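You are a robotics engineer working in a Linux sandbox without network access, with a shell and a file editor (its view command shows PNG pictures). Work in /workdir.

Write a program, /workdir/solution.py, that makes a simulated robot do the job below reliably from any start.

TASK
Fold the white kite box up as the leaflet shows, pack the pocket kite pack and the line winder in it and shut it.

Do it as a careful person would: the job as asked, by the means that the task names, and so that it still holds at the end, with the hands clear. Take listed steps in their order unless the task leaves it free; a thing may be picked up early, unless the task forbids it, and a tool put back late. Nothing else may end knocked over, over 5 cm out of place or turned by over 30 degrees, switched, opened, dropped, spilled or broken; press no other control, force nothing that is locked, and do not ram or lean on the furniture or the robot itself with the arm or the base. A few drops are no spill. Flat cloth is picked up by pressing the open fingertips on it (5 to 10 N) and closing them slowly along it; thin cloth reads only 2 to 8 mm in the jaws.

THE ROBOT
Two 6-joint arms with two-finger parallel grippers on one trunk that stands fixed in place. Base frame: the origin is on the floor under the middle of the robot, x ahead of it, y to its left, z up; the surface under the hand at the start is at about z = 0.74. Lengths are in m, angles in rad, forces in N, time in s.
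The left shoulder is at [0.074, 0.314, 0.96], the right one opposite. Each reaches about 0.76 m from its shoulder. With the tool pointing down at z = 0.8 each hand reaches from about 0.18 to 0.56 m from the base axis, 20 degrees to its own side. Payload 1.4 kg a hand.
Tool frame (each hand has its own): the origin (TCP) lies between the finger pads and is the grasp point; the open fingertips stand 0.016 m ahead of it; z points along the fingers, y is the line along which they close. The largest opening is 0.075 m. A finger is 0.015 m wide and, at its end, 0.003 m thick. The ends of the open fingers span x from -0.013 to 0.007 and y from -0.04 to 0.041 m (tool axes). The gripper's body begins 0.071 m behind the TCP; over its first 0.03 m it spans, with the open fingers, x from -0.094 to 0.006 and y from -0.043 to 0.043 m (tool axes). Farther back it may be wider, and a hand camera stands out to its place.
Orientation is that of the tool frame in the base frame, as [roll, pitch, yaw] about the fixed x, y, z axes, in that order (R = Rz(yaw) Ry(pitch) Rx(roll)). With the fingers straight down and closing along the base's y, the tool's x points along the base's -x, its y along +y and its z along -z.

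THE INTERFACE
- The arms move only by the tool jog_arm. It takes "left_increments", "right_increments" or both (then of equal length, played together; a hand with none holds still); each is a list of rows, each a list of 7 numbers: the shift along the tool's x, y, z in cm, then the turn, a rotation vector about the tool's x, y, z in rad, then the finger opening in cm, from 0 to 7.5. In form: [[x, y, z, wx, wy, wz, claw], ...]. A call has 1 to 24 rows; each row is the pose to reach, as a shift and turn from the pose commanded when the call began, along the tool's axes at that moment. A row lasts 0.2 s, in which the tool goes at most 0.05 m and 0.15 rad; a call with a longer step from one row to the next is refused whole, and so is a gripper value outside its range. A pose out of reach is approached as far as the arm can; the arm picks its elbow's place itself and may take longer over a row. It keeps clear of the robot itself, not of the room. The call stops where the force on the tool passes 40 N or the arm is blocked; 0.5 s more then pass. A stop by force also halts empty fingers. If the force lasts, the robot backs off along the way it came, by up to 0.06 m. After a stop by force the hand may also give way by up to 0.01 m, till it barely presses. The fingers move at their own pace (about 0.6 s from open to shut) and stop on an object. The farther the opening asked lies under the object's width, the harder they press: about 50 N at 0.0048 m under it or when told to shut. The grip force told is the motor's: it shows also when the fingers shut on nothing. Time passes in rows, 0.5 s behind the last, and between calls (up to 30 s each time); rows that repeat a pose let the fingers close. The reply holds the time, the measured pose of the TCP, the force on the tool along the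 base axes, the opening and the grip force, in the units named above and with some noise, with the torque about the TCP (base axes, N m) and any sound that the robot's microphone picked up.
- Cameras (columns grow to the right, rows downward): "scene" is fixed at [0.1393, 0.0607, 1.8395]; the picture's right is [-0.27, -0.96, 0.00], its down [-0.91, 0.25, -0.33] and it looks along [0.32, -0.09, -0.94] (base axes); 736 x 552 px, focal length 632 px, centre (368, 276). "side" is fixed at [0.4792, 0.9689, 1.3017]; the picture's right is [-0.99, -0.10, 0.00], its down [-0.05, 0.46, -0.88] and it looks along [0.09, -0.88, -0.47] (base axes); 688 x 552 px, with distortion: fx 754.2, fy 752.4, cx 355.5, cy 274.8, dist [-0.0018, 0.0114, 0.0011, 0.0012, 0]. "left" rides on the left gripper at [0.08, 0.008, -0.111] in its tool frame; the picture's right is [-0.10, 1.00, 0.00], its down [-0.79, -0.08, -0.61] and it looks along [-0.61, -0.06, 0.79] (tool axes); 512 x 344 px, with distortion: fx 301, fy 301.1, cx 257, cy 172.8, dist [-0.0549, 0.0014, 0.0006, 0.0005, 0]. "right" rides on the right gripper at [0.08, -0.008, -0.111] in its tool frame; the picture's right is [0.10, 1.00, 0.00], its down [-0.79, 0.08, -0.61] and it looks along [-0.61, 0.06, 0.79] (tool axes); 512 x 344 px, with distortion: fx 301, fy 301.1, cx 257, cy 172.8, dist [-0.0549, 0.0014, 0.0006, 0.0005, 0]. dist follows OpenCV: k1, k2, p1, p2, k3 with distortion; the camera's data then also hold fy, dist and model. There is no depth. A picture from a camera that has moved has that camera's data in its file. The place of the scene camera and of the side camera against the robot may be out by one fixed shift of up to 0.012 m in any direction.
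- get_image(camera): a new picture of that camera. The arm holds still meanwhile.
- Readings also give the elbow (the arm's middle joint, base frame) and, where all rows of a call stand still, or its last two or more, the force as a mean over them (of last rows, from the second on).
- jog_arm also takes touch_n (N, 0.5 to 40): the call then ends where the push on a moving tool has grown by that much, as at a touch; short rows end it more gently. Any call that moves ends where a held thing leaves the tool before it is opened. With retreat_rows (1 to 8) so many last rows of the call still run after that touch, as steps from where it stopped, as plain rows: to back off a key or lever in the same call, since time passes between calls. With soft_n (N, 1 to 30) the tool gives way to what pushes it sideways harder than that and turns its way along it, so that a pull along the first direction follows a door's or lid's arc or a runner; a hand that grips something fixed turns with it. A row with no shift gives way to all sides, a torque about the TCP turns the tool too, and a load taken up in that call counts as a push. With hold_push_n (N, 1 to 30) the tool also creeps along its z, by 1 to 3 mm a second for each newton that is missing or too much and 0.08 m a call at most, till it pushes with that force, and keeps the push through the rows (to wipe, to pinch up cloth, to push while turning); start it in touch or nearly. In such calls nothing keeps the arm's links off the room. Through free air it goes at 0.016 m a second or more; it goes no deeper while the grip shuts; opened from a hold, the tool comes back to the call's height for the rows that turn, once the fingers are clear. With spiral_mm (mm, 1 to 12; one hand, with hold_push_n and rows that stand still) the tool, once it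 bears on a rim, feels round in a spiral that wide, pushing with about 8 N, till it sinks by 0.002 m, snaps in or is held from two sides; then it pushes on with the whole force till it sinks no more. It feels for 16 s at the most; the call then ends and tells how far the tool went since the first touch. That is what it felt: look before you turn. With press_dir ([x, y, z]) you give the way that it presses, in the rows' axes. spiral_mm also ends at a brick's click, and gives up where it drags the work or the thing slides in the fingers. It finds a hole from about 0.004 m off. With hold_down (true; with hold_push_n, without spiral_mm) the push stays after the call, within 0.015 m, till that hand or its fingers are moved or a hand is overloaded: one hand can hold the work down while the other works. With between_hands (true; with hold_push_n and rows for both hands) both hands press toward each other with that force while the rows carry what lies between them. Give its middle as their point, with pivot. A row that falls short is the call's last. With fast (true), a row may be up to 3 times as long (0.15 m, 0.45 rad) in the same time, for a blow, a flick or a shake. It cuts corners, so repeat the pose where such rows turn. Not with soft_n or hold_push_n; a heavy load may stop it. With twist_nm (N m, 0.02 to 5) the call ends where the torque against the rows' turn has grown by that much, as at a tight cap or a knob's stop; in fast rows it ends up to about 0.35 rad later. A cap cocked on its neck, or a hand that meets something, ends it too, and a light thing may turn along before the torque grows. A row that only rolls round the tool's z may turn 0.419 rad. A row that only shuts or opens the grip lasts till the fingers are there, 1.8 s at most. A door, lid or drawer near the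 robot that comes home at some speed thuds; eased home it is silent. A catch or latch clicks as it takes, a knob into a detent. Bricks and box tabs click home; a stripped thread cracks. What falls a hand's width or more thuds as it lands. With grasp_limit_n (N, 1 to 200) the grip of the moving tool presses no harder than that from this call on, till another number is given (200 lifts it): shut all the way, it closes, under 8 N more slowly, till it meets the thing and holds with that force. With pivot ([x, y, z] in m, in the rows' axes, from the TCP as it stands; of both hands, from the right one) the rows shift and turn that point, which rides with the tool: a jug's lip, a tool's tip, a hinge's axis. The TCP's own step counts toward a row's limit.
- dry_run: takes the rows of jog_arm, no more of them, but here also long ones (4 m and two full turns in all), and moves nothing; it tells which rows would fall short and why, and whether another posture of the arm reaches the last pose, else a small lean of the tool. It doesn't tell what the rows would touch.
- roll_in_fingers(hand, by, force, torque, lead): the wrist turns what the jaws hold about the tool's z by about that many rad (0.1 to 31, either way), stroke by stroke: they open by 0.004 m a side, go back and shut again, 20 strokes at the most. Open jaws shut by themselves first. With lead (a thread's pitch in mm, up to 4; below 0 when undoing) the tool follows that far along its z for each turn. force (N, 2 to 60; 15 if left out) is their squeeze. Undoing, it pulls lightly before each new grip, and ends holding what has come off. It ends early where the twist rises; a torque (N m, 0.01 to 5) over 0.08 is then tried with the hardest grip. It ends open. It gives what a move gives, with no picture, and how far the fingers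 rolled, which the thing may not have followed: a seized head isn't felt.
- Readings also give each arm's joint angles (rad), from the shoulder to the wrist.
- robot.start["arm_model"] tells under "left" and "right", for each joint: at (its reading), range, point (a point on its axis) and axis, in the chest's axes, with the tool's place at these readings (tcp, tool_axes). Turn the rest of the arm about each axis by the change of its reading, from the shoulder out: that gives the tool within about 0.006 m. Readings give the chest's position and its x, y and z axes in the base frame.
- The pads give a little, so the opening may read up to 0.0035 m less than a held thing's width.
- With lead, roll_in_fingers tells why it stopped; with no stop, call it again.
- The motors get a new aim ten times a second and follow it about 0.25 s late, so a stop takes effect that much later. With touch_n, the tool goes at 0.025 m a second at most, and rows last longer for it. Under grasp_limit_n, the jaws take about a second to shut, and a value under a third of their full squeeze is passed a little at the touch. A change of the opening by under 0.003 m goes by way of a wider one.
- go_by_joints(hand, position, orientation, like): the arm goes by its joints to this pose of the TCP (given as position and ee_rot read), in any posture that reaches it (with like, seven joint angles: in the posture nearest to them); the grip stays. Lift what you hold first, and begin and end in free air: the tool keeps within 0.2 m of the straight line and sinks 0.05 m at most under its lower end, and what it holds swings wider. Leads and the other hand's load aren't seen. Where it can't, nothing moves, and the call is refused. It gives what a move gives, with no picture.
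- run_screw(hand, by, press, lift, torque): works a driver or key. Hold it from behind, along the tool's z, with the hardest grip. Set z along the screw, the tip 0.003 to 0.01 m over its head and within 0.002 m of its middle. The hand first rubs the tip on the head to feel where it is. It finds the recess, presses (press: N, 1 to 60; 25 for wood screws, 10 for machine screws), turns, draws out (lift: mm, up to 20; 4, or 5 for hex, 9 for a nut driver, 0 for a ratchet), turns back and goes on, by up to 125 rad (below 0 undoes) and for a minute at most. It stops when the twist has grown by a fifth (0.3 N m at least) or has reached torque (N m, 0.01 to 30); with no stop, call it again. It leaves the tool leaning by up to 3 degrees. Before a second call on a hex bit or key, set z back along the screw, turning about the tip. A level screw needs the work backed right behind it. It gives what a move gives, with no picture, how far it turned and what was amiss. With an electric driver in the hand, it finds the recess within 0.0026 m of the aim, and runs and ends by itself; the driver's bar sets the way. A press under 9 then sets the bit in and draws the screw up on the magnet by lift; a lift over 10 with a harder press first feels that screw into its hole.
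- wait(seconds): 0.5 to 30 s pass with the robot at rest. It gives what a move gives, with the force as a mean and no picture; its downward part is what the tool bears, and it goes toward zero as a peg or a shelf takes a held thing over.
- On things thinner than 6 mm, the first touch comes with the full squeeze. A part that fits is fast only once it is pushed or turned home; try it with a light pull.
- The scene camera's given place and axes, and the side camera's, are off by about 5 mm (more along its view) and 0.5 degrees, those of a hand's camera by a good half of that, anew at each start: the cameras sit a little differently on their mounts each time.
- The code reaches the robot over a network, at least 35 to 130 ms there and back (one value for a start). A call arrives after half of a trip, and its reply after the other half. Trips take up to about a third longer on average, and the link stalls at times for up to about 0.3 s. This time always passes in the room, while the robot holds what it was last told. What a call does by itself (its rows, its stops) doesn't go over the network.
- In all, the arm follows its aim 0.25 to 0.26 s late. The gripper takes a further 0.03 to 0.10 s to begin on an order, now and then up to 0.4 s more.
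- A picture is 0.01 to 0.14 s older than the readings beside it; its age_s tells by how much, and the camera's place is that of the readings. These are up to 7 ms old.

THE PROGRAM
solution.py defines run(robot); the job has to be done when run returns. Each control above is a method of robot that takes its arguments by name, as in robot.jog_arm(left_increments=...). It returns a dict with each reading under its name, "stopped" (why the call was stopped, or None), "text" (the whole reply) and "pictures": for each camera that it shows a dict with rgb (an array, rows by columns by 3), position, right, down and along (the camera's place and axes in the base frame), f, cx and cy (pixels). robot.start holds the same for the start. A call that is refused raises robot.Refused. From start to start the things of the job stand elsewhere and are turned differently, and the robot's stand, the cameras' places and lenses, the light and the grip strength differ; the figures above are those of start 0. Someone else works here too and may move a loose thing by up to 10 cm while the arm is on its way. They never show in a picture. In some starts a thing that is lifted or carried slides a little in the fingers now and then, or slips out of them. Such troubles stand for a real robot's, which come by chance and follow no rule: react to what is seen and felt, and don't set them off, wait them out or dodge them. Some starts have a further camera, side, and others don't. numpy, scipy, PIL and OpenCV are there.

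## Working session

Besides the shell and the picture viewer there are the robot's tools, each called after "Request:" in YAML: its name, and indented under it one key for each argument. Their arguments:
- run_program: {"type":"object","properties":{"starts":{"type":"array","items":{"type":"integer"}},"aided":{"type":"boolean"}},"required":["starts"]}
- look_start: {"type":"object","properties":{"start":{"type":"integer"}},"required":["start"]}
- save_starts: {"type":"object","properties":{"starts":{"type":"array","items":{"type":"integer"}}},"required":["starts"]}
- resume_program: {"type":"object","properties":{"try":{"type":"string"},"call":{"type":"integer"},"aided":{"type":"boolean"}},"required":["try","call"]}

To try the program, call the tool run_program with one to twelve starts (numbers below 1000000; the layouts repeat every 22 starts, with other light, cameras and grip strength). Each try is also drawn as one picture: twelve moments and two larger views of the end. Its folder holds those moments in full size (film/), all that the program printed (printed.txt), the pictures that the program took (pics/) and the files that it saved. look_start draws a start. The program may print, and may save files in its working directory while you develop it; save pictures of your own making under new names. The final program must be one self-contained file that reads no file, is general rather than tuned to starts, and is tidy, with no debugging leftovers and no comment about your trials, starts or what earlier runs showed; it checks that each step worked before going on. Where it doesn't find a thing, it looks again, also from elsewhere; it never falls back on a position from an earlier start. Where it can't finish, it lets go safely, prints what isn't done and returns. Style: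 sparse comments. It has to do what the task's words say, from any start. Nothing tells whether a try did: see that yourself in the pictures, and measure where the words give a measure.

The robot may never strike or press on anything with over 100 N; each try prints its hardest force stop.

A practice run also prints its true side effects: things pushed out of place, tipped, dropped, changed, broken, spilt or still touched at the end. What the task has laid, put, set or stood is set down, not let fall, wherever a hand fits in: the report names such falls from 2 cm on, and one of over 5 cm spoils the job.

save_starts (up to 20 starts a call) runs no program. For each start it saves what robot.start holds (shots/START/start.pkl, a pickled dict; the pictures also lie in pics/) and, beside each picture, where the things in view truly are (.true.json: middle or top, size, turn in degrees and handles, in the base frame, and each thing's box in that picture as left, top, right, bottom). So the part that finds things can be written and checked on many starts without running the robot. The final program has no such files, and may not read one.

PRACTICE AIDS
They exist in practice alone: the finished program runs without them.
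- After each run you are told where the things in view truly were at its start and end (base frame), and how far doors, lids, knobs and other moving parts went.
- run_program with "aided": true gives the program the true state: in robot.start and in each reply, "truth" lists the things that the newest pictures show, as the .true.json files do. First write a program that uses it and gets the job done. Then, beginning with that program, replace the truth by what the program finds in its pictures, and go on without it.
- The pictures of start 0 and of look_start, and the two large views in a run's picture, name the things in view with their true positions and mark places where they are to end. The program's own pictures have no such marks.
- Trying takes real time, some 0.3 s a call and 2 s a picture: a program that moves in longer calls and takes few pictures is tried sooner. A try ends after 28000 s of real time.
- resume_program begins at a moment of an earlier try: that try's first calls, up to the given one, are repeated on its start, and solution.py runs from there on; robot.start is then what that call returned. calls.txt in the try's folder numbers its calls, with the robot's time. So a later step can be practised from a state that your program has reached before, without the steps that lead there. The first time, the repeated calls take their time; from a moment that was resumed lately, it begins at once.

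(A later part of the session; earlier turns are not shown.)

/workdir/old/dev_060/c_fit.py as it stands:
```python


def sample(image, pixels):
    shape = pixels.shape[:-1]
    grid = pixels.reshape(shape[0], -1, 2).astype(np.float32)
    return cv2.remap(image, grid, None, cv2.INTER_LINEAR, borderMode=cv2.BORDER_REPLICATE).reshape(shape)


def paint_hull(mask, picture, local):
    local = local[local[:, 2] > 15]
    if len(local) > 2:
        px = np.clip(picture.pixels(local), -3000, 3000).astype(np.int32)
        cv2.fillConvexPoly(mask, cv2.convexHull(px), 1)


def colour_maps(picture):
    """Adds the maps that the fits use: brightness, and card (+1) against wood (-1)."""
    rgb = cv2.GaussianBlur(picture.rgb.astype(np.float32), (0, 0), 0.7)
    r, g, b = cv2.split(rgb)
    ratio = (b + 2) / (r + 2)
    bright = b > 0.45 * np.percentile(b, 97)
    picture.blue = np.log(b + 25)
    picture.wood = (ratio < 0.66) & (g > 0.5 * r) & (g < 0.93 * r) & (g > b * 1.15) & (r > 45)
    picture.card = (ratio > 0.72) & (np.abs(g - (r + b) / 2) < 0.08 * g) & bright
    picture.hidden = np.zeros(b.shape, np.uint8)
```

```bash
cd /workdir && cat dev/c_fit.py
```

```text
def sample(image, pixels):
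    if not pixels.size:
        return np.zeros(pixels.shape[:-1], image.dtype)
    grid = pixels.reshape(len(pixels), -1, 2).astype(np.float32)
    return cv2.remap(image, grid, None, cv2.INTER_LINEAR).reshape(pixels.shape[:-1])


class View:
    """A picture, its camera's pose, and maps of what is card, what is red and what the robot hides."""

    def __init__(self, data):
        self.T = pose(frame(data["along"], data["right"]), 1000 * np.array(data["position"]))
        self.f = vec(data["f"], data.get("fy", data["f"]))
        self.centre = vec(data["cx"], data["cy"]) - 0.5
        self.dist = np.array(data.get("dist", np.zeros(5)), float)
        r, g, b = cv2.split(cv2.GaussianBlur(np.asarray(data["rgb"], np.float32), (0, 0), 0.6) + 6)
        warm, cool = np.log(r / g), np.log(b / r)
        wood = (warm > 0.15) & (warm < 0.6) & (cool < -0.55) & (r > 60)
        if wood.sum() < 500:
            wood = cool <= np.percentile(cool, 5)
        lit = np.clip(4 * r / np.median(r[wood]) - 1.2, 0, 1)
        self.card = np.clip((cool - np.median(cool[wood]) - 0.45) / 0.2, -1, 1) * lit
        red = (r + b - 2 * g) / (r + g + b)
        self.red = np.clip((red - np.median(red[wood]) / 2 - 0.04) / 0.07, 0, 1) * lit
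        self.blue = b + 14
        self.free = np.zeros(b.shape, np.float32)
        self.free[2:-2, 2:-2] = 1

    def pixels(self, local):
        """Pixels of points given in the camera's own frame."""
        xy = np.clip(local[..., :2] / np.maximum(local[..., 2:], 1.0), -8, 8)
        k1, k2, p1, p2, k3 = self.dist
        x, y = xy[..., 0], xy[..., 1]
        r2 = np.minimum(x * x + y * y, 2.0)
        gain = 1 + r2 * (k1 + r2 * (k2 + r2 * k3))
        out = np.stack([x * gain + 2 * p1 * x * y + p2 * (r2 + 2 * x * x),
                        y * gain + p1 * (r2 + 2 * y * y) + 2 * p2 * x * y], -1)
        return out * self.f + self.centre

    def project(self, points):
        return self.pixels(apply(inverse(self.T), points))

    def hide(self, points, border=0):
        local = apply(inverse(self.T), points)
        if (local[:, 2] > 15).sum() > 2:
            hull = cv2.convexHull(self.pixels(local[local[:, 2] > 15]).astype(np.int32))
            cv2.fillConvexPoly(self.free, hull, 0)
            cv2.polylines(self.free, [hull], True, 0, 2 * border + 1)

    def from_above(self, maps, middle, size, step):
        """Maps resampled on a level grid round a point; also gives the grid."""
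        xs, ys = (np.arange(-s, s + 1e-6, step) for s in size)
        grid = middle + np.stack([*np.meshgrid(xs, ys, indexing="ij"), np.zeros((len(xs), len(ys)))], -1)
        pixels = self.project(grid)
        return [sample(m * self.free, pixels) for m in maps], grid

    def edges(self, poses, chosen=slice(None)):
        """Edges that run from light card to dark: rim index, point, direction to the dark, and whether on the outline."""
        index, eye = np.arange(len(RIM_PANEL))[chosen], self.T[:3, 3]
        T = np.array(poses)[RIM_PANEL[index]]
        point, out = (np.einsum("nij,nj->ni", T[:, :3, :3], a[index]) for a in (RIM_POINT, RIM_NORMAL))
        point += T[:, :3, 3]
        depth = np.linalg.norm(eye - point, axis=1, keepdims=True)
        face, cut = (((eye - point) * a).sum(1, keepdims=True) / depth for a in (T[:, :3, 2], out))
        front = np.sign(face) * T[:, :3, 2]
        away = (out * np.abs(face) - front * cut) / np.hypot(face, cut)
        pixel = depth / self.f[0]
        inner, outer = first_hit(poses, eye, np.vstack([point - (1 + pixel) * away, point + (2 + 2 * pixel) * away])).reshape(2, -1)
        seen = np.minimum(inner, outer) > 1 - (5 + 3 * pixel[:, 0]) / depth[:, 0] / np.maximum(np.abs(face[:, 0]), 0.25)
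        dark = (RIM_ACROSS[index] < 0) & (cut[:, 0] > 0.4) & ~RIM_SLOT[index]
        near = seen & np.isfinite(inner) & (np.isinf(outer) | dark | (RIM_SLOT[index] & (np.abs(face[:, 0]) > 0.6)))
        far = seen & dark & np.isfinite(outer)
        return (np.r_[index[near], index[far]], np.vstack([(point + HALF * front)[near], (point - HALF * front)[far]]),
                np.vstack([away[near], -away[far]]), np.r_[(np.isinf(outer) & ~RIM_SLOT[index])[near], np.zeros(far.sum(), bool)])

    def drops(self, points, away, reach):
        """How sharply the blue falls along each direction, by offset in pixels; also the pixels to a mm."""
        pixels = self.project(points)
        direction = self.project(points + away) - pixels
        scale = np.linalg.norm(direction, axis=1) + 1e-6
        offsets = np.arange(-reach - 1, reach + 1.01, 0.5)
        line = pixels[:, None] + offsets[:, None] * (direction / scale[:, None])[:, None]
        blue = sample(self.blue, line) + 1
        drop = (blue[:, :-4] - blue[:, 4:]) / np.maximum(blue[:, :-4], blue[:, 4:])
        usable = (sample(self.free, line) > 0.99).all(1) & (apply(inverse(self.T), points)[:, 2] > 40)
        return offsets[2:-2], drop, scale, usable

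    def matches(self, poses, reach, chosen):
        """Edges found in the picture: rim index, response to a twist (pixels), offset (pixels), share found."""
        index, points, away, _ = self.edges(poses, chosen)
        offsets, drop, scale, usable = self.drops(points, away, reach)
        rows = np.arange(len(index))
        best = np.clip((np.minimum(drop, 0.3 + 0.2 * drop) * (1 - 0.4 * (offsets / reach) ** 2)).argmax(1), 1, len(offsets) - 2)
        before, peak, after = (drop[rows, best + k] for k in (-1, 0, 1))
        offset = offsets[best] + np.clip(0.25 * (after - before) / np.maximum(2 * peak - before - after, 1e-3), -0.5, 0.5)
        found = usable & (peak > 0.12)
        twist = np.hstack([np.cross(points, away), away]) * scale[:, None]
        return index[found], twist[found], offset[found], index[usable]


def twist_of(point, axis):
    """Twist of a turn by one degree."""
    return np.radians(np.r_[axis, np.cross(point, axis)])


def shifted(T, x):
    """T moved by three turns (degrees) and three shifts in its own frame."""
    return T @ pose(rotvec(np.radians(x[:3])), x[3:])


def own_twists(T):
    return np.array([twist_of(T[:3, 3], a) for a in T[:3, :3].T] + [np.r_[0, 0, 0, a] for a in T[:3, :3].T]).T


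def fit(views, box, slack, camera_slack, reaches, chosen=slice(None)):
    """Fits the box and the cameras to the pictures' edges. slack gives the spread of what may change: "turn" and
    "shift" of the box, creases by name. Returns the box, the matrix of certainty and the edges that agree."""
    names = [name for name in slack if name in PANELS]
    spread = np.r_[slack.get("turn", 1e-3), [slack.get("shift", 1e-3)] * 2, [slack[n] for n in names],
                   np.tile(np.repeat(camera_slack, 3), len(views))]
    x, first, homes, count = np.zeros(len(spread)), box, [view.T for view in views], 3 + len(names)
    for reach in reaches:
        poses = box.poses()
        twists = np.column_stack([own_twists(box.T)[:, 2:5]] + [twist_of(C[:3, 3], C[:3, 0]) for C in map(box.crease, names)])
        rows, offsets, used, tried = [], [], [], []
        for k, view in enumerate(views):
            index, twist, offset, usable = view.matches(poses, reach, chosen)
            J = np.zeros((len(index), len(x)))
            J[:, :count] = twist @ twists * np.array([RIM_MOVED[n][index] for n in ["base"] * 3 + names]).T
            J[:, count + 6 * k:count + 6 * k + 6] = -twist @ own_twists(view.T)
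            for store, value in zip((rows, offsets, used, tried), (J, offset, index, usable)):
                store.append(value)
        J, offset, step = np.vstack(rows), np.concatenate(offsets), np.zeros(len(x))
        for tolerance in reach / 5 * vec(3, 2, 1, 1):
            weight = 0.5 / (1 + ((offset - J @ step) / tolerance) ** 2) ** 2 / max(1, reach / 4) ** 2
            certainty = J.T @ (weight[:, None] * J) + np.diag(spread ** -2)
            step = np.linalg.solve(certainty, J.T @ (weight * offset) - x / spread ** 2)
        x += step
        box = Box(shifted(first.T, np.r_[0, 0, x[:3], 0]), first.bent({n: first.angle(n) + d for n, d in zip(names, x[3:])}).angles)
        for view, home, move in zip(views, homes, x[count:].reshape(-1, 6)):
            view.T = shifted(home, move)
    agree = np.concatenate(used)[np.abs(offset - J @ step) < 1.3]
    return box, certainty, [np.bincount(RIM_PANEL[a], minlength=len(NAMES)) for a in (agree, np.concatenate(tried))]


def aim_camera(view, box):
    """Finds the camera's pose from the flat blank. Returns how certain it is, or None."""
    index, points, away, keep = view.edges(box.poses())
    keep &= np.arange(len(index)) % 2 == 0
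    gap = np.linalg.norm(points[keep] - view.T[:3, 3], axis=1, keepdims=True) / 70
    card = cv2.GaussianBlur(view.card * view.free, (0, 0), 2)
    turns = Rotation.from_rotvec(np.radians(list(product(np.arange(-10, 10.1), np.arange(-10, 10.1), (-6, -3, 0, 3, 6))))).as_matrix()
    inner, outer = (sample(card, view.pixels(apply(inverse(view.T), points[keep] + s * gap * away[keep]) @ turns)).sum(1) for s in (-1, 1))
    view.T = view.T @ pose(turns[(inner - outer).argmax()])
    _, certainty, (agree, tried) = fit([view], box, {}, (20, 50), (14, 10, 6, 4, 3, 3))
    return certainty[3:, 3:] if agree.sum() > max(80, 0.55 * tried.sum()) else None


def search(view, box, shift, spin, chosen=slice(None)):
    """Slides and turns the box till its outline parts card from wood best."""
    _, points, away, outline = view.edges(box.poses(), chosen)
    step = max(4.0, shift / 12)
    stride = max(1, outline.sum() // 120)
    points, away = points[outline][::stride], away[outline][::stride]
    card = cv2.GaussianBlur(view.card * view.free, (0, 0), step / 4)
    shifts = np.array([(x, y, 0) for x, y in product(np.arange(-shift, shift + 0.1, step), repeat=2)])
    best = (-np.inf, box)
    for angle in np.arange(-spin, spin + 0.1, step / 2):
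        T = about(box.T[:3, 3], EZ, angle)
        inner, outer = (sample(card, view.project(apply(T, points + s * step * away) + shifts[:, None])).sum(1) for s in (-1, 1))
        score = (inner - outer) * (1 - 0.1 * np.linalg.norm(shifts, axis=1) / shift - 0.1 * abs(angle) / spin)
        if score.max() > best[0]:
            best = (score.max(), Box(pose(None, shifts[score.argmax()]) @ T @ box.T, box.angles))
    return best[1]


def support(views, box, chosen):
    """How clearly the pictures show these edges where the box would have them."""
    poses, total = box.poses(), 0.0
    for view in views:
        _, points, away, outline = view.edges(poses, chosen)
        _, drop, scale, usable = view.drops(points, away, 2)
        inner, outer = (sample(view.card, view.project(points + s * away / scale[:, None])) for s in (-3, 4))
        colour = np.minimum(inner, 0) - 0.5 * outline * np.maximum(outer, 0)
        total += (usable * (np.minimum(drop.max(1), 0.35) / 0.35 - 0.4 + 0.6 * colour)).sum()
    return total


def scan(views, box, name, low, high):
    """The angle of one crease that the pictures bear out best."""
    C = inverse(box.crease(name))
    lever = max(np.linalg.norm(apply(C @ T, np.c_[o, np.zeros(len(o))])[:, 1:], axis=1).max()
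                for n, T, o in zip(NAMES, box.poses(), OUTLINES) if n in carried(name))
    angles = np.arange(low, high, np.clip(260 / lever, 1.5, 4))
    scores = [support(views, box.bent({name: a}), RIM_MOVED[name]) - 0.03 * abs(a - box.angle(name)) for a in angles]
    return box.bent({name: angles[np.argmax(scores)]})


def track(views, box, ranges, shift=24, spin=8):
    """Follows the box after a stroke; ranges names the creases that it has worked, with the angles they may have."""
    steady = ~np.any([RIM_MOVED[name] for name in ranges] + [RIM_PANEL < 0], 0)
    box = search(views[0], box, shift, spin)
    loose = {name: 5 for name in NAMES[1:] if abs(box.angle(name)) > 3}
    box = fit(views, box, {"turn": 3, "shift": 6, **{n: 6 for n in loose if n in ("front", "back", "lid") and n not in ranges}},
              (0.03, 0.2), (8, 5), steady)[0]
    for name, (low, high) in ranges.items():
        box = scan(views, box, name, low, high)
    slack = {"turn": 2, "shift": 4, **loose, **{name: 4 for name in ranges}}
    box, _, (agree, tried) = fit(views, box, slack, (0.1, 0.6), (6, 4, 3, 3))
    return box, agree.sum() / (tried.sum() + 20)


def match_shape(maps, grid, paint, radius, yaws):
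    """Place and turn at which the weights that paint gives for (u, v) fit the maps best, and how well (1 = fully)."""
    step = grid[1, 0, 0] - grid[0, 0, 0]
    count = int(radius / step)
    x, y = np.meshgrid(*[step * np.arange(-count, count + 1)] * 2, indexing="ij")
    best = (-np.inf, None)
    for yaw in yaws:
        weights = paint(x * cosd(yaw) + y * sind(yaw), y * cosd(yaw) - x * sind(yaw))
        parts = [cv2.matchTemplate(m, w.astype(np.float32), cv2.TM_CCORR) for m, w in zip(maps, weights)]
        score = 0.6 * np.min(parts, 0) + 0.4 * np.mean(parts, 0)
        i, j = np.unravel_index(score.argmax(), score.shape)
        if score[i, j] > best[0]:
            best = (score[i, j], pose(turn(EZ, yaw), grid[i + count, j + count]))
    return best


def find_blank(view):
    shape = np.zeros((600, 600), np.uint8)
    for outline in OUTLINES:
        cv2.fillPoly(shape, [np.round(outline + (300, 220)).astype(np.int32)], 1)
    core, halo = (f(shape, np.ones((37, 37), np.uint8)) for f in (cv2.erode, cv2.dilate))
    bands = ((shape - core) / (shape - core).sum() - (halo - shape) / (halo - shape).sum()).astype(np.float32) * 25 / 2
    maps, grid = view.from_above([view.card], vec(480, 50, TABLE + 3), (500, 750), 5)
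    score, T = match_shape(maps, grid, lambda u, v: [sample(bands, np.stack([u + 300, v + 300], -1))], 280, range(0, 360, 5))
    return Box(T @ pose(None, (0, -80, -3))) if score > 0.4 else None


PACK, WINDER = "pocket kite pack", "line winder"
SIZES = {PACK: vec(130, 46, 19), WINDER: vec(116, 44, 17)}


def find_thing(view, name, middle, size, step, yaws, on_card=False):
    """The pack is half red and half white; the winder is white between red ends."""
    length, width, _ = SIZES[name] / 2

    def paint(u, v):
        def patch(low, high, half):
            return np.clip(np.minimum(np.minimum(u - low, high - u), half - np.abs(v)) / step + 0.5, 0, 1)

        if name == PACK:
            parts = patch(-length, 0, width), patch(0, length / 2, width), patch(length / 2, length, width)
        else:
            parts = patch(-44, 44, 18.5), patch(-length, -46, width), patch(46, length, width)
        ring = patch(-length - 9, length + 9, width + 9) - patch(-length, length, width)
        return [part / part.sum() - ring / ring.sum() * (k > 0 or not on_card) for k, part in enumerate(parts)]

    maps = np.maximum(view.card, 0) * (1 - view.red), view.red, view.red
    maps, grid = view.from_above(maps, middle, np.add(size, 82), step)
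    return match_shape(maps, grid, paint, 82, yaws)
```

```bash
cd /workdir && ls runs | tail -15 && ls runs/069_start2 && grep -h NOTE runs/069_start*/log.txt | cut -c1-200 | head -80
```

```text
068_start7
068_start8
068_start9
069_start0
069_start1
069_start10
069_start12
069_start2
069_start3
069_start4
069_start5
069_start6
069_start7
069_start8
069_start9
calls.txt
film
film.png
log.txt
looks.pkl
pics
printed.txt
solution.py
start.pkl
state1.pkl
state2.pkl
state3.pkl
state4.pkl
state5.pkl
state6.pkl
  NOTE 328 new heard: click, click
  NOTE 388 new heard: click, click
  NOTE 140 new stopped in row 9 (left hand): the force on the tool passed its limit at 40 N (the readings are from after the 
  NOTE 318 new stopped in row 2 (right hand): the force on the tool passed its limit at 40 N (the readings are from after the
  NOTE 322 new stopped in row 2 (right hand): the force on the tool passed its limit at 40 N (the readings are from after the
  NOTE 336 new stopped in row 7 (right hand): the force on the tool passed its limit at 40 N (the readings are from after the
  NOTE 376 new stopped in row 18 (right hand): the held thing left the tool; the commanded pose is now the measured one
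  NOTE 263 new stopped in row 2 (right hand): the force on the tool passed its limit at 40 N (the readings are from after the
  NOTE 338 new the right forearm leant on something, up to 5 N
  NOTE 339 new the right forearm leant on something, up to 6 N
  NOTE 342 new the right forearm leant on something, up to 6 N
  NOTE 350 new heard: click, click
  NOTE 365 new left hand out of reach, approached as far as the arm can: row 1 (row 1: the arm would meet the other arm; shor
  NOTE 375 new stopped in row 7 (left hand): the force on the tool passed its limit at 40 N (the readings are from after the 
  NOTE 221 new the left forearm leant on something, up to 5 N
  NOTE 361 new heard: click, click
  NOTE 447 new the left forearm leant on something, up to 12 N
  NOTE 450 new the left forearm leant on something, up to 11 N
  NOTE 139 new stopped in row 8 (left hand): the force on the tool passed its limit at 40 N (the readings are from after the 
  NOTE 209 new stopped in row 4 (right hand): the force on the tool passed its limit at 40 N (the readings are from after the
  NOTE 327 new heard: click, click
  NOTE 413 new the left forearm leant on something, up to 11 N
  NOTE 416 new the left forearm leant on something, up to 10 N
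  NOTE 359 new heard: click, click
  NOTE 445 new the left forearm leant on something, up to 13 N
  NOTE 448 new the left forearm leant on something, up to 12 N
  NOTE 199 new the left forearm leant on something, up to 5 N
  NOTE 316 new heard: click, click stopped in row 11 (right hand): the held thing left the tool; the commanded pose is now the measured one
  NOTE 333 new stopped in row 2 (left hand): the force on the tool passed its limit at 40 N (the readings are from after the 
  NOTE 361 new stopped in row 1 (right hand): the force on the tool passed its limit at 40 N (the readings are from after the
  NOTE 391 new heard: click, click
  NOTE 338 new the right forearm leant on something, up to 14 N heard: click, click
  NOTE 341 new the right forearm leant on something, up to 14 N
  NOTE 345 new stopped in row 2 (left hand): the force on the tool passed its limit at 40 N (the readings are from after the 
  NOTE 350 new the left forearm leant on something, up to 4 N
  NOTE 352 new left hand out of reach, approached as far as the arm can: row 1 (row 1: the arm would meet the other arm; shor
  NOTE 363 new stopped in row 5 (left hand): the force on the tool passed its limit at 40 N (the readings are from after the 
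  NOTE 415 new the left forearm leant on something, up to 14 N
  NOTE 418 new the left forearm leant on something, up to 14 N
```

```bash
cd /workdir && head -30 runs/069_start2/calls.txt; cat dev/roll.sh; cat dev/t_reach.py; cat dev/t_geo.py; cat dev/ed.py
```

```text
1 1.3 s go_by_joints
2 2.1 s go_by_joints
3 4.3 s jog_arm
4 8.1 s jog_arm
5 8.1 s get_image
6 8.3 s get_image
7 12.3 s jog_arm
8 12.3 s get_image
9 16.7 s jog_arm
10 16.7 s get_image
11 20.1 s jog_arm
12 20.1 s get_image
13 23.3 s jog_arm
14 23.3 s get_image
15 29.0 s jog_arm
16 34.3 s jog_arm
17 36.9 s jog_arm
18 36.9 s get_image
19 41.8 s jog_arm
20 47.3 s jog_arm
21 51.1 s jog_arm
22 51.1 s get_image
23 53.0 s jog_arm
24 53.0 s get_image
25 58.6 s jog_arm
26 63.6 s jog_arm
27 63.7 s get_image
28 65.8 s jog_arm
29 65.8 s get_image
30 67.9 s jog_arm
#!/bin/bash
# usage: roll.sh RUN START from to
sed -n "/state$3/,/state$4/p" /workdir/runs/$1_start$2/log.txt | sed -E 's/ roll_sid:[0-9]+//; s/ q0\./ q./; s/\. /,/g; s/\.\]/]/g; s/ +/ /g; s/, /,/g; s/\[ /[/g; s/ \]/]/g; s/the commanded pose.*//; s/\(the readings.*//' | cut -c1-${5:-150}
exec(open('/workdir/dev/t_geo.py').read())
def state(stage,T):
    a={}
    if stage>=1: a.update({'front':87,('front ear',1):-12,('front ear',-1):-12})
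    if stage>=2: a.update({'back':83,('back ear',1):-5,('back ear',-1):-5})
    if stage>=3: a.update({(w+' ear',s):88 for w in('front','back') for s in (1,-1)}); a.update(front=80,back=75)
    if stage>=4: a.update(front=86,back=85)
    if stage>=5: a.update({(p,s):v for p,v in(('outer',89.5),('top',83),('inner',96.5)) for s in(1,-1)}); a.update(back=88,front=87)
    if stage>=6: a.update({('wing',1):91,('wing',-1):91})
    if stage>=7: a.update(tuck=68,lid=2)
    if stage>=8: a.update(lid=36)
    return Box(T,a)
OPT={'push':[(6,10)]}
def A(j): return j.arms['left'],j.arms['right']
S=[('scoop front',0,ACROSS,lambda j,l,r:j.scoop(l,j.box.crease('front',45),58.8)),
('pinch front',0,ACROSS,lambda j,l,r:j.pinch_fold(l,j.box.crease('front',30),28,159,-20)),
('tip',1,ACROSS,lambda j,l,r:j.tip_up(l)),
('push',1,ACROSS,lambda j,l,r:(j.level_base(l),j.push_back_wall(r,35,146,5))),
]+[(f'ear {w} {s}',2,SQUARE,lambda j,l,r,w=w,s=s:(j.fold_ear(j.hand_at(s),w,s))) for w in('front','back') for s in(1,-1)]+[
('floor',2,SQUARE,lambda j,l,r:j.hold_floor(l))]+[
(f'stand {w} {s}',3,SQUARE,lambda j,l,r,w=w,s=s:(j.stand_wall(j.hand_at(s),w,s,93),j.let_go(j.hand_at(s)))) for w in('front','back') for s in(1,-1)]+[
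(f'scoop {s}',4,SQUARE,lambda j,l,r,s=s:j.scoop(j.hand_at(s),j.box.crease(('inner',s),-15),56.4,33,(s,),22*s)) for s in(1,-1)]+[
(f'base {s}',4,SQUARE,lambda j,l,r,s=s:j.hold_base(j.hand_at(s),s)) for s in(1,-1)]+[
(f'roll {s}',4,SQUARE,lambda j,l,r,s=s:j.roll_side(j.hand_at(s),s,False)) for s in(1,-1)]+[
('top',5,SQUARE,lambda j,l,r:j.press_top(r,1,-10)),
('hold tuck',5,SQUARE,lambda j,l,r:(j.hold_tuck(l),j.let_go(l,34,45))),
('wing',5,SQUARE,lambda j,l,r:j.fold_wing(r,152)),
('tuck',6,SQUARE,lambda j,l,r:(j.hold_tuck(r),j.fold_tuck(r))),
('rim',6,SQUARE,lambda j,l,r:(j.hold_rim(l),j.unhold(l))),
('lower',7,SQUARE,lambda j,l,r:j.lower_lid(r)),
('shut',8,SQUARE,lambda j,l,r:j.shut(r))]
Arm.pose=property(lambda s:s.aim.T if hasattr(s,'aim') else s.tool_at(s.joints)@TIP)
def run_stroke(f,stage,T):
    j=Dry(state(stage,T))
    try: f(j,*A(j))
    except Trouble as e: return j,-9
    return j,min(a.margin(t.T) for a,t,o in j.rec)
def table(names=None):
  for name,stage,T,f in S:
    if names and not name.startswith(names): continue
    j,m=run_stroke(f,stage,T)
    ms=[a.margin(t.T) for a,t,o in j.rec]; i=int(np.argmin(ms)) if ms else 0
    out=[run_stroke(f,stage,pose(None,(dx,dy,0))@T@pose(turn(EZ,da)))[1] for dx,dy,da in((-15,0,0),(15,0,0),(0,-15,0),(0,15,0),(0,0,-5),(0,0,5))]
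    print(f'{name:14} m={m:.2f} step {i}/{len(ms)}',why(j.rec[i][0],j.rec[i][1].T)[0] if ms else '',np.array(out))
if __name__=='__main__':
    print(np.degrees(L.kin.range).round().T); table(tuple(sys.argv[1:]))
exec(open('/workdir/dev/t_lib.py').read())
def short(n): return n if isinstance(n,str) else ''.join(w[0] for w in n[0].split())+'+-'[n[1]<0]
def gaps(b,T,w,skip=()):
    pts=skin(w); P=apply(T,pts); out=[(P[:,2].min()-740,'table',pts[P[:,2].argmin()])]
    for n,Tp,o in zip(NAMES,b.poses(),OUTLINES):
        if n in skip: continue
        p=apply(inverse(Tp),P); e=np.roll(o,-1,0)-o; d=p[:,None,:2]-o; d-=e*np.clip((d*e).sum(2)/(e*e).sum(1),0,1)[...,None]
        D=np.sqrt(np.where(inside(o,p),0,(d*d).sum(2).min(1))+p[:,2]**2)-HALF; out.append((D.min(),short(n),pts[D.argmin()]))
    return sorted(out,key=lambda r:r[0])
class Rob:
    start=st
    def wait(s,**k): return None
class Dry(Job):
    def __init__(s,b):
        super().__init__(Rob()); s.box=b; s.rec=[]
        for a in s.arms.values(): a.aim=Step(s.rest_pose(a),0)
    def note(s,r): pass
    def probe(s,t): pass
    def travel(s,arm,T,opening=None,speed=0): s.move({arm:[Step(T,opening)]})
    def move(s,paths,*a,**k):
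        for i in range(max(map(len,paths.values()))):
            for arm,p in paths.items():
                t=p[min(i,len(p)-1)]; arm.aim=Step(t.T,arm.aim.opening if t.opening is None else t.opening); arm.width=max(arm.aim.opening,3); s.rec.append((arm,arm.aim,s.other(arm).aim))
        return True
    def report(s,skip=(),near=12,only=None):
        for i,(arm,t,o) in enumerate(s.rec):
            if only is not None and i not in only: continue
            g=gaps(s.box,t.T,t.opening,skip); bg=ball_gap(arm_balls(arm,t.T,t.opening),arm_balls(s.other(arm),o.T,o.opening))
            print(i,arm.hand[0],apply(inverse(s.box.T),t.T[:3,3]).round(),f'm{arm.margin(t.T):.2f}',f'mate{bg:.0f}' if bg<70 else '',*[f'{n}:{d:.0f}@{p.round().astype(int).tolist()}' for d,n,p in g if d<near])
def mk(x,y,yaw,front=0,back=0,ears=(0,0,0,0),**k):
    b=box(x,y,yaw,front=front,back=back,**k); b.angles.update(dict(zip([('front ear',1),('back ear',1),('front ear',-1),('back ear',-1)],ears))); return b
def sub(f,a,b,n=1):
    f='/workdir/dev/'+f; s=open(f).read(); assert s.count(a)>=1,(f,a); open(f,'w').write(s.replace(a,b) if n==0 else s.replace(a,b,n))
def fn(f,name,text):
    """replace method/function `name` (or insert before it if text starts with +)"""
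    import re
    f='/workdir/dev/'+f; s=open(f).read(); m=re.search(r'^( *)def '+name+r'\(',s,re.M); a=m.start(); ind=len(m.group(1))
    e=re.search(r'\n\n+(?= {0,%d}\S)'%ind,s[a:]); b=a+e.start() if e else len(s.rstrip('\n'))
    if text.startswith('+'): s=s[:a]+text[1:].strip('\n')+'\n\n'+('\n' if ind==0 else '')+s[a:]
    elif text=='': s=s[:a]+s[b:].lstrip('\n')
    else: s=s[:a]+text.strip('\n')+s[b:]
    open(f,'w').write(s)
```

```bash
cd /workdir && grep -rh "passed its limit" runs/0[0-5]*/printed.txt | cut -c1-600 | sort | uniq -c | sort -rn | head -8; cat runs/069_start2/printed.txt | head; dev/roll.sh 069 2 6 99 220
```

```text
      2   NOTE ['stopped in row 10 (left hand): the force on the tool passed its limit at 46 N (the readings are from after the stop); the commanded pose is now the measured one']
      1   NOTE ['stops so far: 1, the hardest at 40 N', 'stopped in row 5 (right hand): the force on the tool passed its limit at 40 N (the readings are from after the stop); the commanded pose is now the measured one']
      1   NOTE ['stopped in row 9 (left hand): the force on the tool passed its limit at 43 N (the readings are from after the stop); the commanded pose is now the measured one']
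      1   NOTE ['stopped in row 4 (left hand): the force on the tool passed its limit at 43 N (the readings are from after the stop); the commanded pose is now the measured one']
      1   NOTE ['stopped in row 2 (left hand): the force on the tool passed its limit at 40 N (the readings are from after the stop); the commanded pose is now the measured one']
      1   NOTE ['stopped in row 11 (left hand): the force on the tool passed its limit at 44 N (the readings are from after the stop); the commanded pose is now the measured one']
      1   NOTE ['stopped in row 11 (left hand): the force on the tool passed its limit at 42 N (the readings are from after the stop); the commanded pose is now the measured one']
      1   NOTE ['stopped in row 10 (left hand): the force on the tool passed its limit at 42 N (the readings are from after the stop); the commanded pose is now the measured one']
== state6 at call 259: stand the long walls up (cpu 24)
 NOTE 263 new stopped in row 2 (right hand): the force on the tool passed its limit at 40 N 
276 fold_side [408,-10] -90 e[-11,3]+0 fe+=86 i+=14 q.77
281 [409,-11] -90 front=86 back=82 | r w0.0 [212,-9,2] e[8,-3.4 -1.9] F[-4,1,-1]
283 [409,-11] -90 o+=15 t+=11 i+=32 | r w0.0 [179,-10,50] e[4.6 -4,-6,] F[-2,-0,2]
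285 [409,-11] -90 o+=32 t+=13 i+=35 | r w64.1 [181,-11,49] e[6.2 -4.6 -7.6] F[-2,-0,1]
287 [409,-11] -90 fe+=94 be+=92 o+=91 t+=65 i+=28 | r w64.3 [100,-13,46] e[-0.7 -7.1 -3.6] F[-1,1,-2]
294 [410,-7] -90 tilt 5 fe+=89 be+=89 o+=88 t+=85 i+=54 be-=90 | r w60.8 [97,-14,35] e[-2.9 -7.8 -1.7] F[1,2,-3]
296 [410,-9] -89 tilt 5 i+=58 fe-=81 | r w52.0 [89,-10,28] e[0.4 -3.9 -3.2] F[0,0,-1]
298 [410,-9] -89 tilt 5 t+=83 i+=64 | r w33.8 [79,-9,29] e[-2.5 -2.5 0.4] F[-0,1,-0]
300 [410,-9] -89 tilt 5 t+=82 i+=77 | r w27.7 [81,-7,21] e[-0.8 -0.7 -2.6] F[-0,0,-0]
302 [410,-9] -89 tilt 5 | r w31.0 [83,-6,21] e[-6.8 -0.3 -2.7] F[-0,1,-0]
304 [410,-9] -89 tilt 5 o+=90 t+=69 i+=111 | r w8.6 [89,-6,20] e[-1.3 -0.1 -3.4] F[0,-0,0]
306 [410,-9] -89 tilt 5 i+=108 | r w11.3 [87,-9,13] e[-2.5 -2.5 2.6] F[-1,1,-3]
308 [410,-10] -89 tilt 5 | r w14.4 [91,-12,15] e[0.7 -6.2 -8.1] F[0,-0,3]
310 [410,-10] -89 tilt 5 i+=110 | r w8.5 [91,-12,16] e[1.1 -5.9 -7.7] F[-0,0,3]
312 [410,-10] -89 tilt 5 | r w9.0 [90,-12,10] e[0.5 -5.6 -0.6] F[-0,1,-2]
314 [410,-9] -88 tilt 5 be-=88 | r w51.5 [108,-13,11] e[17.8 -6.8 0.8] F[-2,2,-4]
316 [410,-9] -88 tilt 4 i+=109 | r w51.8 [97,-11,81] e[7,-4.7 -9.3] F[0,-1,4]
324 fold_side [407,-9] -88 e[-10,4]+0 fe+=86 be+=84 o+=51(+40) t+=47(+37) i+=65(+32) fe-=80 be-=86 q.58
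 TRACKFAIL i+ t+ o+
329 top [407,-9] -88 be+=95 o+=55 t+=40 i+=79
 r tip [83.2 -18.4 62.1] aim [88,-10,64] F [0.6 1.1 -22.3] w 0.0
335 top [407,-9] -88 back=84 be+=92 o+=53 t+=42 i+=77
 r tip [86,-36.7 61.5] aim [88,-30,64] F [0.3 0.8 -21.8] w 0.0
 NOTE 338 new the right forearm leant on something,up to 5 N
 NOTE 339 new the right forearm leant on something,up to 6 N
341 top [407,-9] -88 be+=99 o+=58
 r tip [78.3 3.7 60.5] aim [88,2,64] F [0.1 0.9 -21.6] w 0.0
 NOTE 342 new the right forearm leant on something,up to 6 N
FAILED 342 Trouble('a side wall does not click home') ['<lambda>:1710','fold_side:1663']
 [407,-10] -89 be+=84 o+=51 t+=45 i+=65
```

```bash
cd /workdir && sed -n 256,278p runs/069_start2/calls.txt; grep -n "state6\|state7\|NOTE" runs/069_start8/log.txt | cut -c1-100; sed -n 326,345p runs/069_start8/calls.txt; ls runs/069_start2/pics | sed -n 60,100p | tr '\n' ' '
```

```text
256 536.6 s jog_arm
257 536.7 s get_image
258 536.8 s get_image
259 536.9 s get_image
260 541.0 s jog_arm
261 541.9 s jog_arm
262 544.5 s jog_arm
263 545.3 s jog_arm
264 547.5 s jog_arm
265 548.4 s jog_arm
266 549.8 s jog_arm
267 551.7 s jog_arm
268 554.2 s jog_arm
269 557.7 s wait
270 558.7 s jog_arm
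271 560.2 s jog_arm
272 561.0 s jog_arm
273 565.0 s jog_arm
274 565.0 s get_image
275 565.1 s get_image
276 565.2 s get_image
277 570.2 s jog_arm
278 571.2 s jog_arm
29:  NOTE 199 new the left forearm leant on something, up to 5 N
35:== state6 at call 269: stand the long walls up (cpu 26)
47:  NOTE 316 new heard: click, click stopped in row 11 (right hand): the held thing left the tool; 
52:== state7 at call 329: fold the right side wall (cpu 28)
53:  NOTE 333 new stopped in row 2 (left hand): the force on the tool passed its limit at 40 N (the 
61:  NOTE 361 new stopped in row 1 (right hand): the force on the tool passed its limit at 40 N (the
75:  NOTE 391 new heard: click, click
326 664.3 s jog_arm
327 664.3 s get_image
328 664.5 s get_image
329 664.6 s get_image
330 668.7 s jog_arm
331 669.8 s jog_arm
332 672.4 s jog_arm
333 673.2 s jog_arm
334 675.3 s jog_arm
335 676.3 s jog_arm
336 677.6 s jog_arm
337 679.6 s jog_arm
338 682.2 s jog_arm
339 685.8 s wait
340 686.8 s jog_arm
341 688.3 s jog_arm
342 692.6 s jog_arm
343 693.4 s jog_arm
344 693.4 s get_image
345 693.5 s get_image
092_left.png 096_right.json 096_right.png 099_right.json 099_right.png 101_right.json 101_right.png 103_right.json 103_right.png 107_right.json 107_right.png 109_right.json 109_right.png 111_right.json 111_right.png 114_right.json 114_right.png 116_right.json 116_right.png 135_scene.json 135_scene.png 136_left.json 136_left.png 137_right.json 137_right.png 150_scene.json 150_scene.png 151_left.json 151_left.png 152_right.json 152_right.png 171_scene.json 171_scene.png 172_right.json 172_right.png 180_scene.json 180_scene.png 181_side.json 181_side.png 183_scene.json 183_scene.png 
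```

```bash
cd /workdir && nproc; for s in 4 6 7; do echo "--- $s"; dev/roll.sh 069 $s 6 99 130 | grep -v "^ r tip\|^ l tip" | sed -E 's/ e\[[^]]*\] F\[[^]]*\]//' | cut -c1-110; done
```

```text
2
--- 4
== state6 at call 291: stand the long walls up (cpu 28)
308 fold_side [400,-14] -92 e[-2,4]+1 fe+=87 i+=2 fe-=84(+3) q.74
325 fold_side [399,-20] -91 e[-2,5]-0 i+=15 q.75
330 [400,-20] -92 back=82 | r w0.0 [205,-7,2]
332 [400,-20] -91 o+=18 t+=10 i+=31 | r w0.0 [178,-6,55]
334 [400,-20] -92 o+=37 | r w63.9 [178,-6,54]
336 [400,-20] -91 fe+=92 be+=91 o+=90 t+=47 i+=34 | r w64.1 [103,-7,51]
343 [400,-19] -91 back=88 fe+=90 t+=99 i+=31 be-=90 | r w60.4 [101,-5,37]
345 [400,-21] -91 be+=90 | r w52.6 [91,-2,32]
347 [400,-21] -91 i+=38 | r w33.7 [81,-2,34]
349 [400,-19] -91 i+=53 | r w27.5 [81,-1,29]
351 [400,-20] -91 i+=51 | r w30.6 [79,-0,29]
353 [400,-19] -91 t+=91 i+=72 | r w19.6 [84,-1,29]
355 [400,-18] -91 t+=88 i+=76 | r w19.0 [83,0,30]
357 [399,-20] -91 o+=89 t+=91 i+=72 | r w22.1 [84,-1,24]
359 [399,-19] -92 t+=70 i+=110 | r w8.5 [89,-2,25]
 NOTE 361 new heard: click,click
361 [404,-22] -88 t+=81 i+=100 be-=87 | r w10.4 [93,-8,9]
363 [405,-23] -88 | r w26.5 [93,-7,8]
365 [405,-23] -87 | r w26.5 [93,-7,89]
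373 fold_side [406,-23] -87 e[-2,3]-0 be+=90(-6) t+=81(+3) q.71
== state7 at call 373: fold the right side wall (cpu 32)
390 fold_side [405,-21] -87 e[-2,3]-0 be+=90(-6) fe-=86 i-=12 q.70
395 [405,-21] -87 i-=15 | l w0.0 [-206,-6,2]
397 [405,-21] -87 o-=18 t-=11 i-=33 | l w0.0 [-177,-6,56]
399 [405,-21] -87 o-=38 i-=30 | l w63.4 [-178,-6,55]
401 [405,-21] -87 fe-=90 be-=90 o-=90 t-=53 i-=34 | l w63.5 [-103,-7,51]
403 [405,-21] -87 t-=98 i-=31 | l w60.0 [-103,-5,37]
405 [405,-21] -87 | l w52.0 [-91,-4,33]
407 [405,-21] -87 o-=89 i-=41 | l w33.5 [-82,-2,34]
409 [405,-21] -87 i-=52 | l w28.2 [-83,-2,31]
411 [405,-21] -87 i-=54 | l w31.2 [-83,-1,28]
413 [405,-21] -87 o-=90 t-=87 i-=76 | l w19.2 [-86,-1,28]
415 [405,-21] -87 t-=85 i-=79 | l w18.7 [-86,-1,29]
417 [405,-21] -87 o-=89 t-=88 i-=75 | l w21.9 [-86,0,26]
419 [406,-21] -87 back=86 t-=68 i-=112 | l w8.5 [-91,-0,27]
421 [406,-21] -87 o-=90 i-=107 | l w11.7 [-90,-2,26]
423 [406,-21] -87 o-=88 t-=71 i-=84 | l w51.8 [-90,-3,14]
425 [405,-20] -87 fe-=86 be-=86 o-=52 t-=56 i-=61 | l w51.7 [-91,-6,88]
432 fold_side [406,-20] -87 e[-3,3]-0 fe+=90(-3) be+=90(-8) i+=98(-3) o-=52(+38) t-=56(+27) i-=61(+36) q.55
 TRACKFAIL be+ t- i- o-
437 top [406,-20] -87 fe-=89 be-=88 o-=54 t-=45 i-=75
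443 top [405,-20] -87 o-=52
 NOTE 447 new the left forearm leant on something,up to 12 N
449 top [407,-20] -88 fe-=106 be-=106 o-=57 t-=49 i-=70
 NOTE 450 new the left forearm leant on something,up to 11 N
FAILED 450 Trouble('a side wall does not click home') ['<lambda>:1711','fold_side:1663']
 [407,-20] -88 fe-=86 be-=86 o-=52 t-=51 i-=61
--- 6
== state6 at call 280: stand the long walls up (cpu 27)
297 fold_side [399,-4] -90 e[-3,2]+0 fe+=87 t+=-2 i+=14(-4) q.81
302 [399,-4] -90 front=87 t+=-0 i+=17 | r w0.0 [204,-7,3]
304 [399,-4] -90 o+=19 t+=10 i+=33 | r w0.0 [177,-6,57]
306 [399,-4] -90 o+=36 | r w63.3 [179,-6,55]
308 [399,-4] -90 fe+=92 be+=91 o+=90 t+=52 i+=35 | r w63.6 [106,-8,49]
315 [399,-3] -90 back=87 fe+=89 be+=89 o+=88 t+=98 be-=90 | r w59.9 [102,-6,37]
317 [399,-4] -89 | r w52.1 [91,-5,32]
319 [400,-5] -89 i+=42 | r w33.6 [81,-3,33]
321 [400,-4] -89 i+=55 | r w27.4 [82,-2,27]
323 [400,-4] -89 i+=52 | r w30.5 [81,-1,28]
325 [400,-2] -89 o+=90 t+=70 i+=110 | r w8.7 [88,-1,28]
 NOTE 327 new heard: click,click
327 [400,-4] -88 t+=82 i+=97 | r w10.6 [91,-8,10]
329 [400,-4] -88 | r w25.8 [92,-8,8]
331 [400,-4] -88 | r w25.8 [91,-8,90]
339 fold_side [400,-4] -88 e[-3,1]-0 fe+=90(-8) be+=90(-8) be-=86 q.76
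 TRACKFAIL be+ fe+
== state7 at call 339: fold the right side wall (cpu 29)
356 fold_side [400,0] -89 e[-3,2]+1 fe+=90(-8) t+=82(-3) fe-=87 i-=16(+3) q.75
 TRACKFAIL fe+
361 [400,0] -88 | l w0.0 [-205,-6,2]
363 [400,0] -88 o-=18 t-=10 i-=32 | l w0.0 [-177,-5,55]
365 [400,0] -88 o-=37 | l w63.3 [-178,-5,54]
367 [400,0] -88 fe-=90 be-=90 o-=90 t-=56 | l w63.6 [-103,-7,50]
369 [400,0] -88 o-=88 t-=98 i-=34 | l w59.9 [-101,-6,36]
371 [400,0] -88 | l w52.1 [-90,-5,31]
373 [400,0] -88 i-=42 | l w33.6 [-81,-3,33]
375 [400,0] -88 i-=57 | l w25.8 [-83,-2,28]
377 [400,0] -88 i-=55 | l w28.3 [-82,-2,28]
379 [400,0] -88 o-=90 t-=88 i-=75 | l w19.6 [-85,-1,27]
381 [400,0] -89 t-=80 i-=87 | l w17.4 [-85,-1,28]
383 [400,0] -89 o-=89 t-=85 i-=80 | l w20.4 [-85,-1,25]
385 [400,0] -89 t-=70 i-=110 | l w8.4 [-90,-1,26]
387 [400,1] -88 | l w10.6 [-90,-7,12]
389 [400,1] -88 | l w52.1 [-90,-6,10]
391 [400,1] -88 | l w52.1 [-91,-6,89]
398 fold_side [400,1] -88 e[-3,2]-0 t+=82(-6) fe-=90(-6) be-=90(-6) t-=69(+14) i-=109(-13) q.65
 TRACKFAIL i- t-
403 top [400,1] -88 
409 top [400,1] -88 
 NOTE 413 new the left forearm leant on something,up to 11 N
415 top [401,2] -89 
 NOTE 416 new the left forearm leant on something,up to 10 N
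FAILED 416 Trouble('a side wall does not click home') ['<lambda>:1711','fold_side:1663']
 [401,2] -89 
--- 7
== state6 at call 312: stand the long walls up (cpu 28)
329 fold_side [403,-3] -90 e[-4,1]-0 fe+=88(+2) i+=15 q.69
334 [403,-3] -90 back=82 | r w0.0 [206,-4,3]
336 [403,-3] -90 o+=18 t+=12 i+=33 | r w0.0 [176,-4,55]
338 [403,-3] -90 o+=39 t+=10 i+=30 | r w63.6 [177,-5,54]
340 [403,-3] -90 fe+=92 be+=91 o+=90 t+=60 | r w64.0 [100,-7,51]
347 [402,-2] -89 back=87 fe+=89 o+=89 t+=98 i+=35 be-=89 | r w60.2 [101,-5,36]
349 [402,-4] -89 be+=89 i+=36 | r w52.2 [90,-5,29]
351 [402,-5] -88 i+=46 | r w33.6 [84,-3,30]
353 [402,-4] -89 i+=58 | r w27.4 [85,-3,25]
355 [402,-4] -89 i+=55 | r w30.6 [83,-3,26]
357 [403,-2] -89 t+=71 i+=109 | r w8.6 [91,-3,26]
 NOTE 359 new heard: click,click
359 [403,-3] -89 t+=83 i+=97 | r w10.8 [92,-8,10]
361 [402,-2] -89 | r w25.6 [96,-8,10]
363 [403,-3] -89 | r w25.8 [93,-6,89]
371 fold_side [402,-3] -89 e[-3,1]-0 be-=86 q.66
== state7 at call 371: fold the right side wall (cpu 31)
388 fold_side [402,0] -89 e[-4,0]-1 be+=90(+3) t+=83(-3) fe-=88 i-=14(+2) q.64
393 [402,0] -89 i-=17 | l w0.0 [-205,-7,3]
395 [402,0] -89 o-=18 t-=10 i-=34 | l w0.0 [-176,-6,55]
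397 [402,0] -89 o-=37 | l w64.0 [-177,-6,53]
399 [402,0] -89 fe-=90 be-=90 o-=90 t-=54 i-=35 | l w64.0 [-103,-6,51]
401 [402,0] -89 o-=88 t-=97 | l w60.4 [-101,-5,35]
403 [402,0] -89 | l w52.4 [-90,-4,30]
405 [402,0] -89 i-=42 | l w33.6 [-81,-3,32]
407 [402,0] -89 i-=55 | l w27.6 [-82,-2,28]
409 [402,0] -89 i-=52 | l w30.8 [-81,-2,28]
411 [402,0] -89 o-=90 t-=84 i-=80 | l w18.8 [-85,-1,28]
413 [402,0] -89 t-=71 i-=101 | l w13.6 [-87,-1,29]
415 [402,0] -89 t-=76 i-=95 | l w16.8 [-88,-1,24]
417 [402,0] -89 t-=69 i-=111 | l w8.4 [-90,-1,24]
419 [402,0] -89 i-=108 | l w11.4 [-89,-2,21]
421 [402,0] -89 o-=88 t-=71 i-=86 | l w51.4 [-90,-4,12]
423 [402,1] -89 fe-=87 o-=52 t-=56 i-=61 | l w51.4 [-90,-7,89]
430 fold_side [402,1] -89 e[-4,-1]-0 be+=90(+3) t+=83(-7) be-=86 o-=52(-52) t-=56(-56) i-=61(-43) q.48
 TRACKFAIL o- t- i-
435 top [402,1] -89 be-=87 o-=54 t-=44 i-=76
441 top [402,1] -89 o-=52 t-=46 i-=74
 NOTE 445 new the left forearm leant on something,up to 13 N
447 top [404,1] -90 lid=-2 fe-=106 be-=105 o-=56 t-=50 i-=70
 NOTE 448 new the left forearm leant on something,up to 12 N
FAILED 448 Trouble('a side wall does not click home') ['<lambda>:1711','fold_side:1663']
 [404,1] -90 fe-=88 be-=86 o-=52 i-=62
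```

```bash
cd /workdir && dev/roll.sh 069 12 3 99 150 | grep -v "^ r tip\|^ l tip" | cut -c1-130 | head -36; echo; dev/roll.sh 069 1 2 6 150 | cut -c1-130
```

```text
== state3 at call 176: raise the back wall (cpu 21)
189 square_up [419,35] -122 e[-7,4]-0 q.80
201 square_up [408,-2] -90 e[-6,4]+0 be-=-11 q.79
== state4 at call 201: turn the box (cpu 22)
219 fold_ears [409,-2] -90 e[-8,4]+0 fe+=86(+2) be+=82 q.78
237 fold_ears [409,-2] -90 e[-8,3]+0 fe+=86(+3) fe-=86(+3) be-=90 q.77
== state5 at call 237: fold the ears in (cpu 25)
258 stand_walls [409,-1] -90 e[-7,3]+0 fe+=86(+3) fe-=80(+3) q.74
273 stand_walls [409,-1] -90 e[-7,3]+0 fe+=75(+7) q.56
== state6 at call 273: stand the long walls up (cpu 29)
290 fold_side [408,-3] -90 e[-7,4]+0 fe+=86(+2) i+=14 q.75
295 [409,-4] -90 front=72 back=82 lid=-1 | r w0.0 [209,-3,6] e[5.1 3.5 2.7] F[-3,1,-0]
297 [409,-4] -90 o+=18 t+=11 i+=31 | r w0.0 [178,-5,56] e[4,1,-0.4] F[-3,0,-0]
299 [409,-4] -90 o+=39 t+=10 i+=28 | r w64.1 [180,-5,54] e[5.4 0.9 -1.8] F[-2,0,-0]
301 [409,-4] -90 front=71 back=71 fe+=147 be+=149 o+=104 t+=24 i+=26 | r w64.1 [102,-8,56] e[0.9 -2.1 5.6] F[-7,5,-9]
308 [409,0] -89 back=69 fe+=136 o+=106 t+=60 i+=22 | r w60.5 [93,-4,51] e[-7,1.6 13.9] F[-2,4,-10]
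310 [410,1] -88 front=64 fe+=138 i+=25 | r w51.8 [76,5,51] e[-12.2 10.9 19.8] F[-2,4,-7]
312 [411,2] -88 t+=54 i+=35 | r w33.8 [64,20,60] e[-16.7 25.7 31.8] F[-5,4,-9]
314 [412,3] -88 | r w28.1 [62,26,63] e[-19.1 31.9 39.8] F[-6,7,-14]
316 [412,3] -88 fe+=140 | r w31.3 [63,26,65] e[-27.3 32.4 41,] F[-3,5,-13]
318 [413,5] -87 fe+=141 t+=66 i+=18 | r w0.0 [64,33,70] e[-25.5 39.4 46.2] F[-3,4,-13]
320 [413,4] -87 fe+=143 be+=151 t+=70 i+=12 | r w11.2 [58,35,69] e[-31.4 40.6 58.8] F[-5,8,-21]
322 [413,4] -87 fe+=140 be+=149 t+=68 | r w14.0 [59,34,69] e[-31.1 40,45.8] F[0,1,-7]
324 [413,5] -87 be+=148 i+=13 | r w0.0 [64,34,69] e[-25.6 40.3 45.6] F[-1,1,-8]
326 [414,5] -87 fe+=143 be+=151 t+=72 i+=8 | r w10.1 [57,35,69] e[-32.9 41.4 58.8] F[-4,7,-20]
328 [415,4] -87 be+=149 | r w51.8 [39,35,73] e[-51.1 41.5 62.5] F[-1,8,-18]
330 [404,1] -91 fe+=87 be+=90 o+=77 t+=56 i+=26 | r w52.2 [89,-3,91] e[-0.8 3.2 0.8] F[-0,0,0]
338 fold_side [404,1] -91 e[-7,3]-0 o+=61(-61) t+=41(-41) i+=19(-6) q.61
 TRACKFAIL o+ t+
343 top [404,1] -92 front=76 back=75 fe+=132 be+=133 t+=72 i+=42
349 top [390,-23] -90 back=73 fe+=78 be+=90 o+=57 t+=42 i+=20
355 top [390,-24] -90 
FAILED 356 Trouble('a side wall does not click home') ['<lambda>:1710','fold_side:1663']
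 [390,-24] -90 

== state2 at call 139: raise the front wall (cpu 16)
157 raise_back [443,94] 158 e[-2,-3]-0 front=85 back=21 q.87
165 pushed [444,96] 158 back=139 be+=-5 be-=-5
 l tip [31,-118.7 89,] aim [29.2 -116.7 87.9] F [-1.2 -0.2 -1,] w 0.0
 r tip [33.2 26,29.9] aim [35,15.6 33.9] F [-0.3 -4.9 -12.2] w 0.0
168 pushed [448,106] 158 lid=-3 be+=-8 be-=-8
 l tip [30.8 -119.2 88.8] aim [29.2 -116.7 87.9] F [-0.9 -0.1 -0.8] w 0.0
 r tip [33.1 19,24.9] aim [35,13.5 31,] F [-0.5 -7.2 -13.1] w 0.0
171 pushed [448,106] 158 back=141 lid=-4 be+=-10 be-=-10
 l tip [30.8 -119.4 88.8] aim [29.2 -116.7 87.9] F [-0.8 -0.1 -0.7] w 0.0
 r tip [33,18.3 25,] aim [35,13.5 31,] F [0.1 -6.6 -14.6] w 0.0
178 raise_back [453,121] 156 e[-2,-2]-0 back=82 lid=1 be+=-0 q.84
== state3 at call 178: raise the back wall (cpu 19)
191 square_up [419,41] -124 e[-3,-1]-1 front=83 q.83
203 square_up [399,1] -90 e[-2,0]-0 be-=-0 q.87
== state4 at call 203: turn the box (cpu 20)
221 fold_ears [399,1] -90 e[-2,-1]-0 fe+=89 be+=87 q.82
239 fold_ears [399,1] -90 e[-3,0]-0 fe-=86(+3) be-=86(+2) q.79
== state5 at call 239: fold the ears in (cpu 23)
260 stand_walls [399,2] -90 e[-2,-1]-0 fe-=84(+2) q.74
275 stand_walls [399,2] -90 e[-3,-1]-0 q.77
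== state6 at call 275: stand the long walls up (cpu 24)
```

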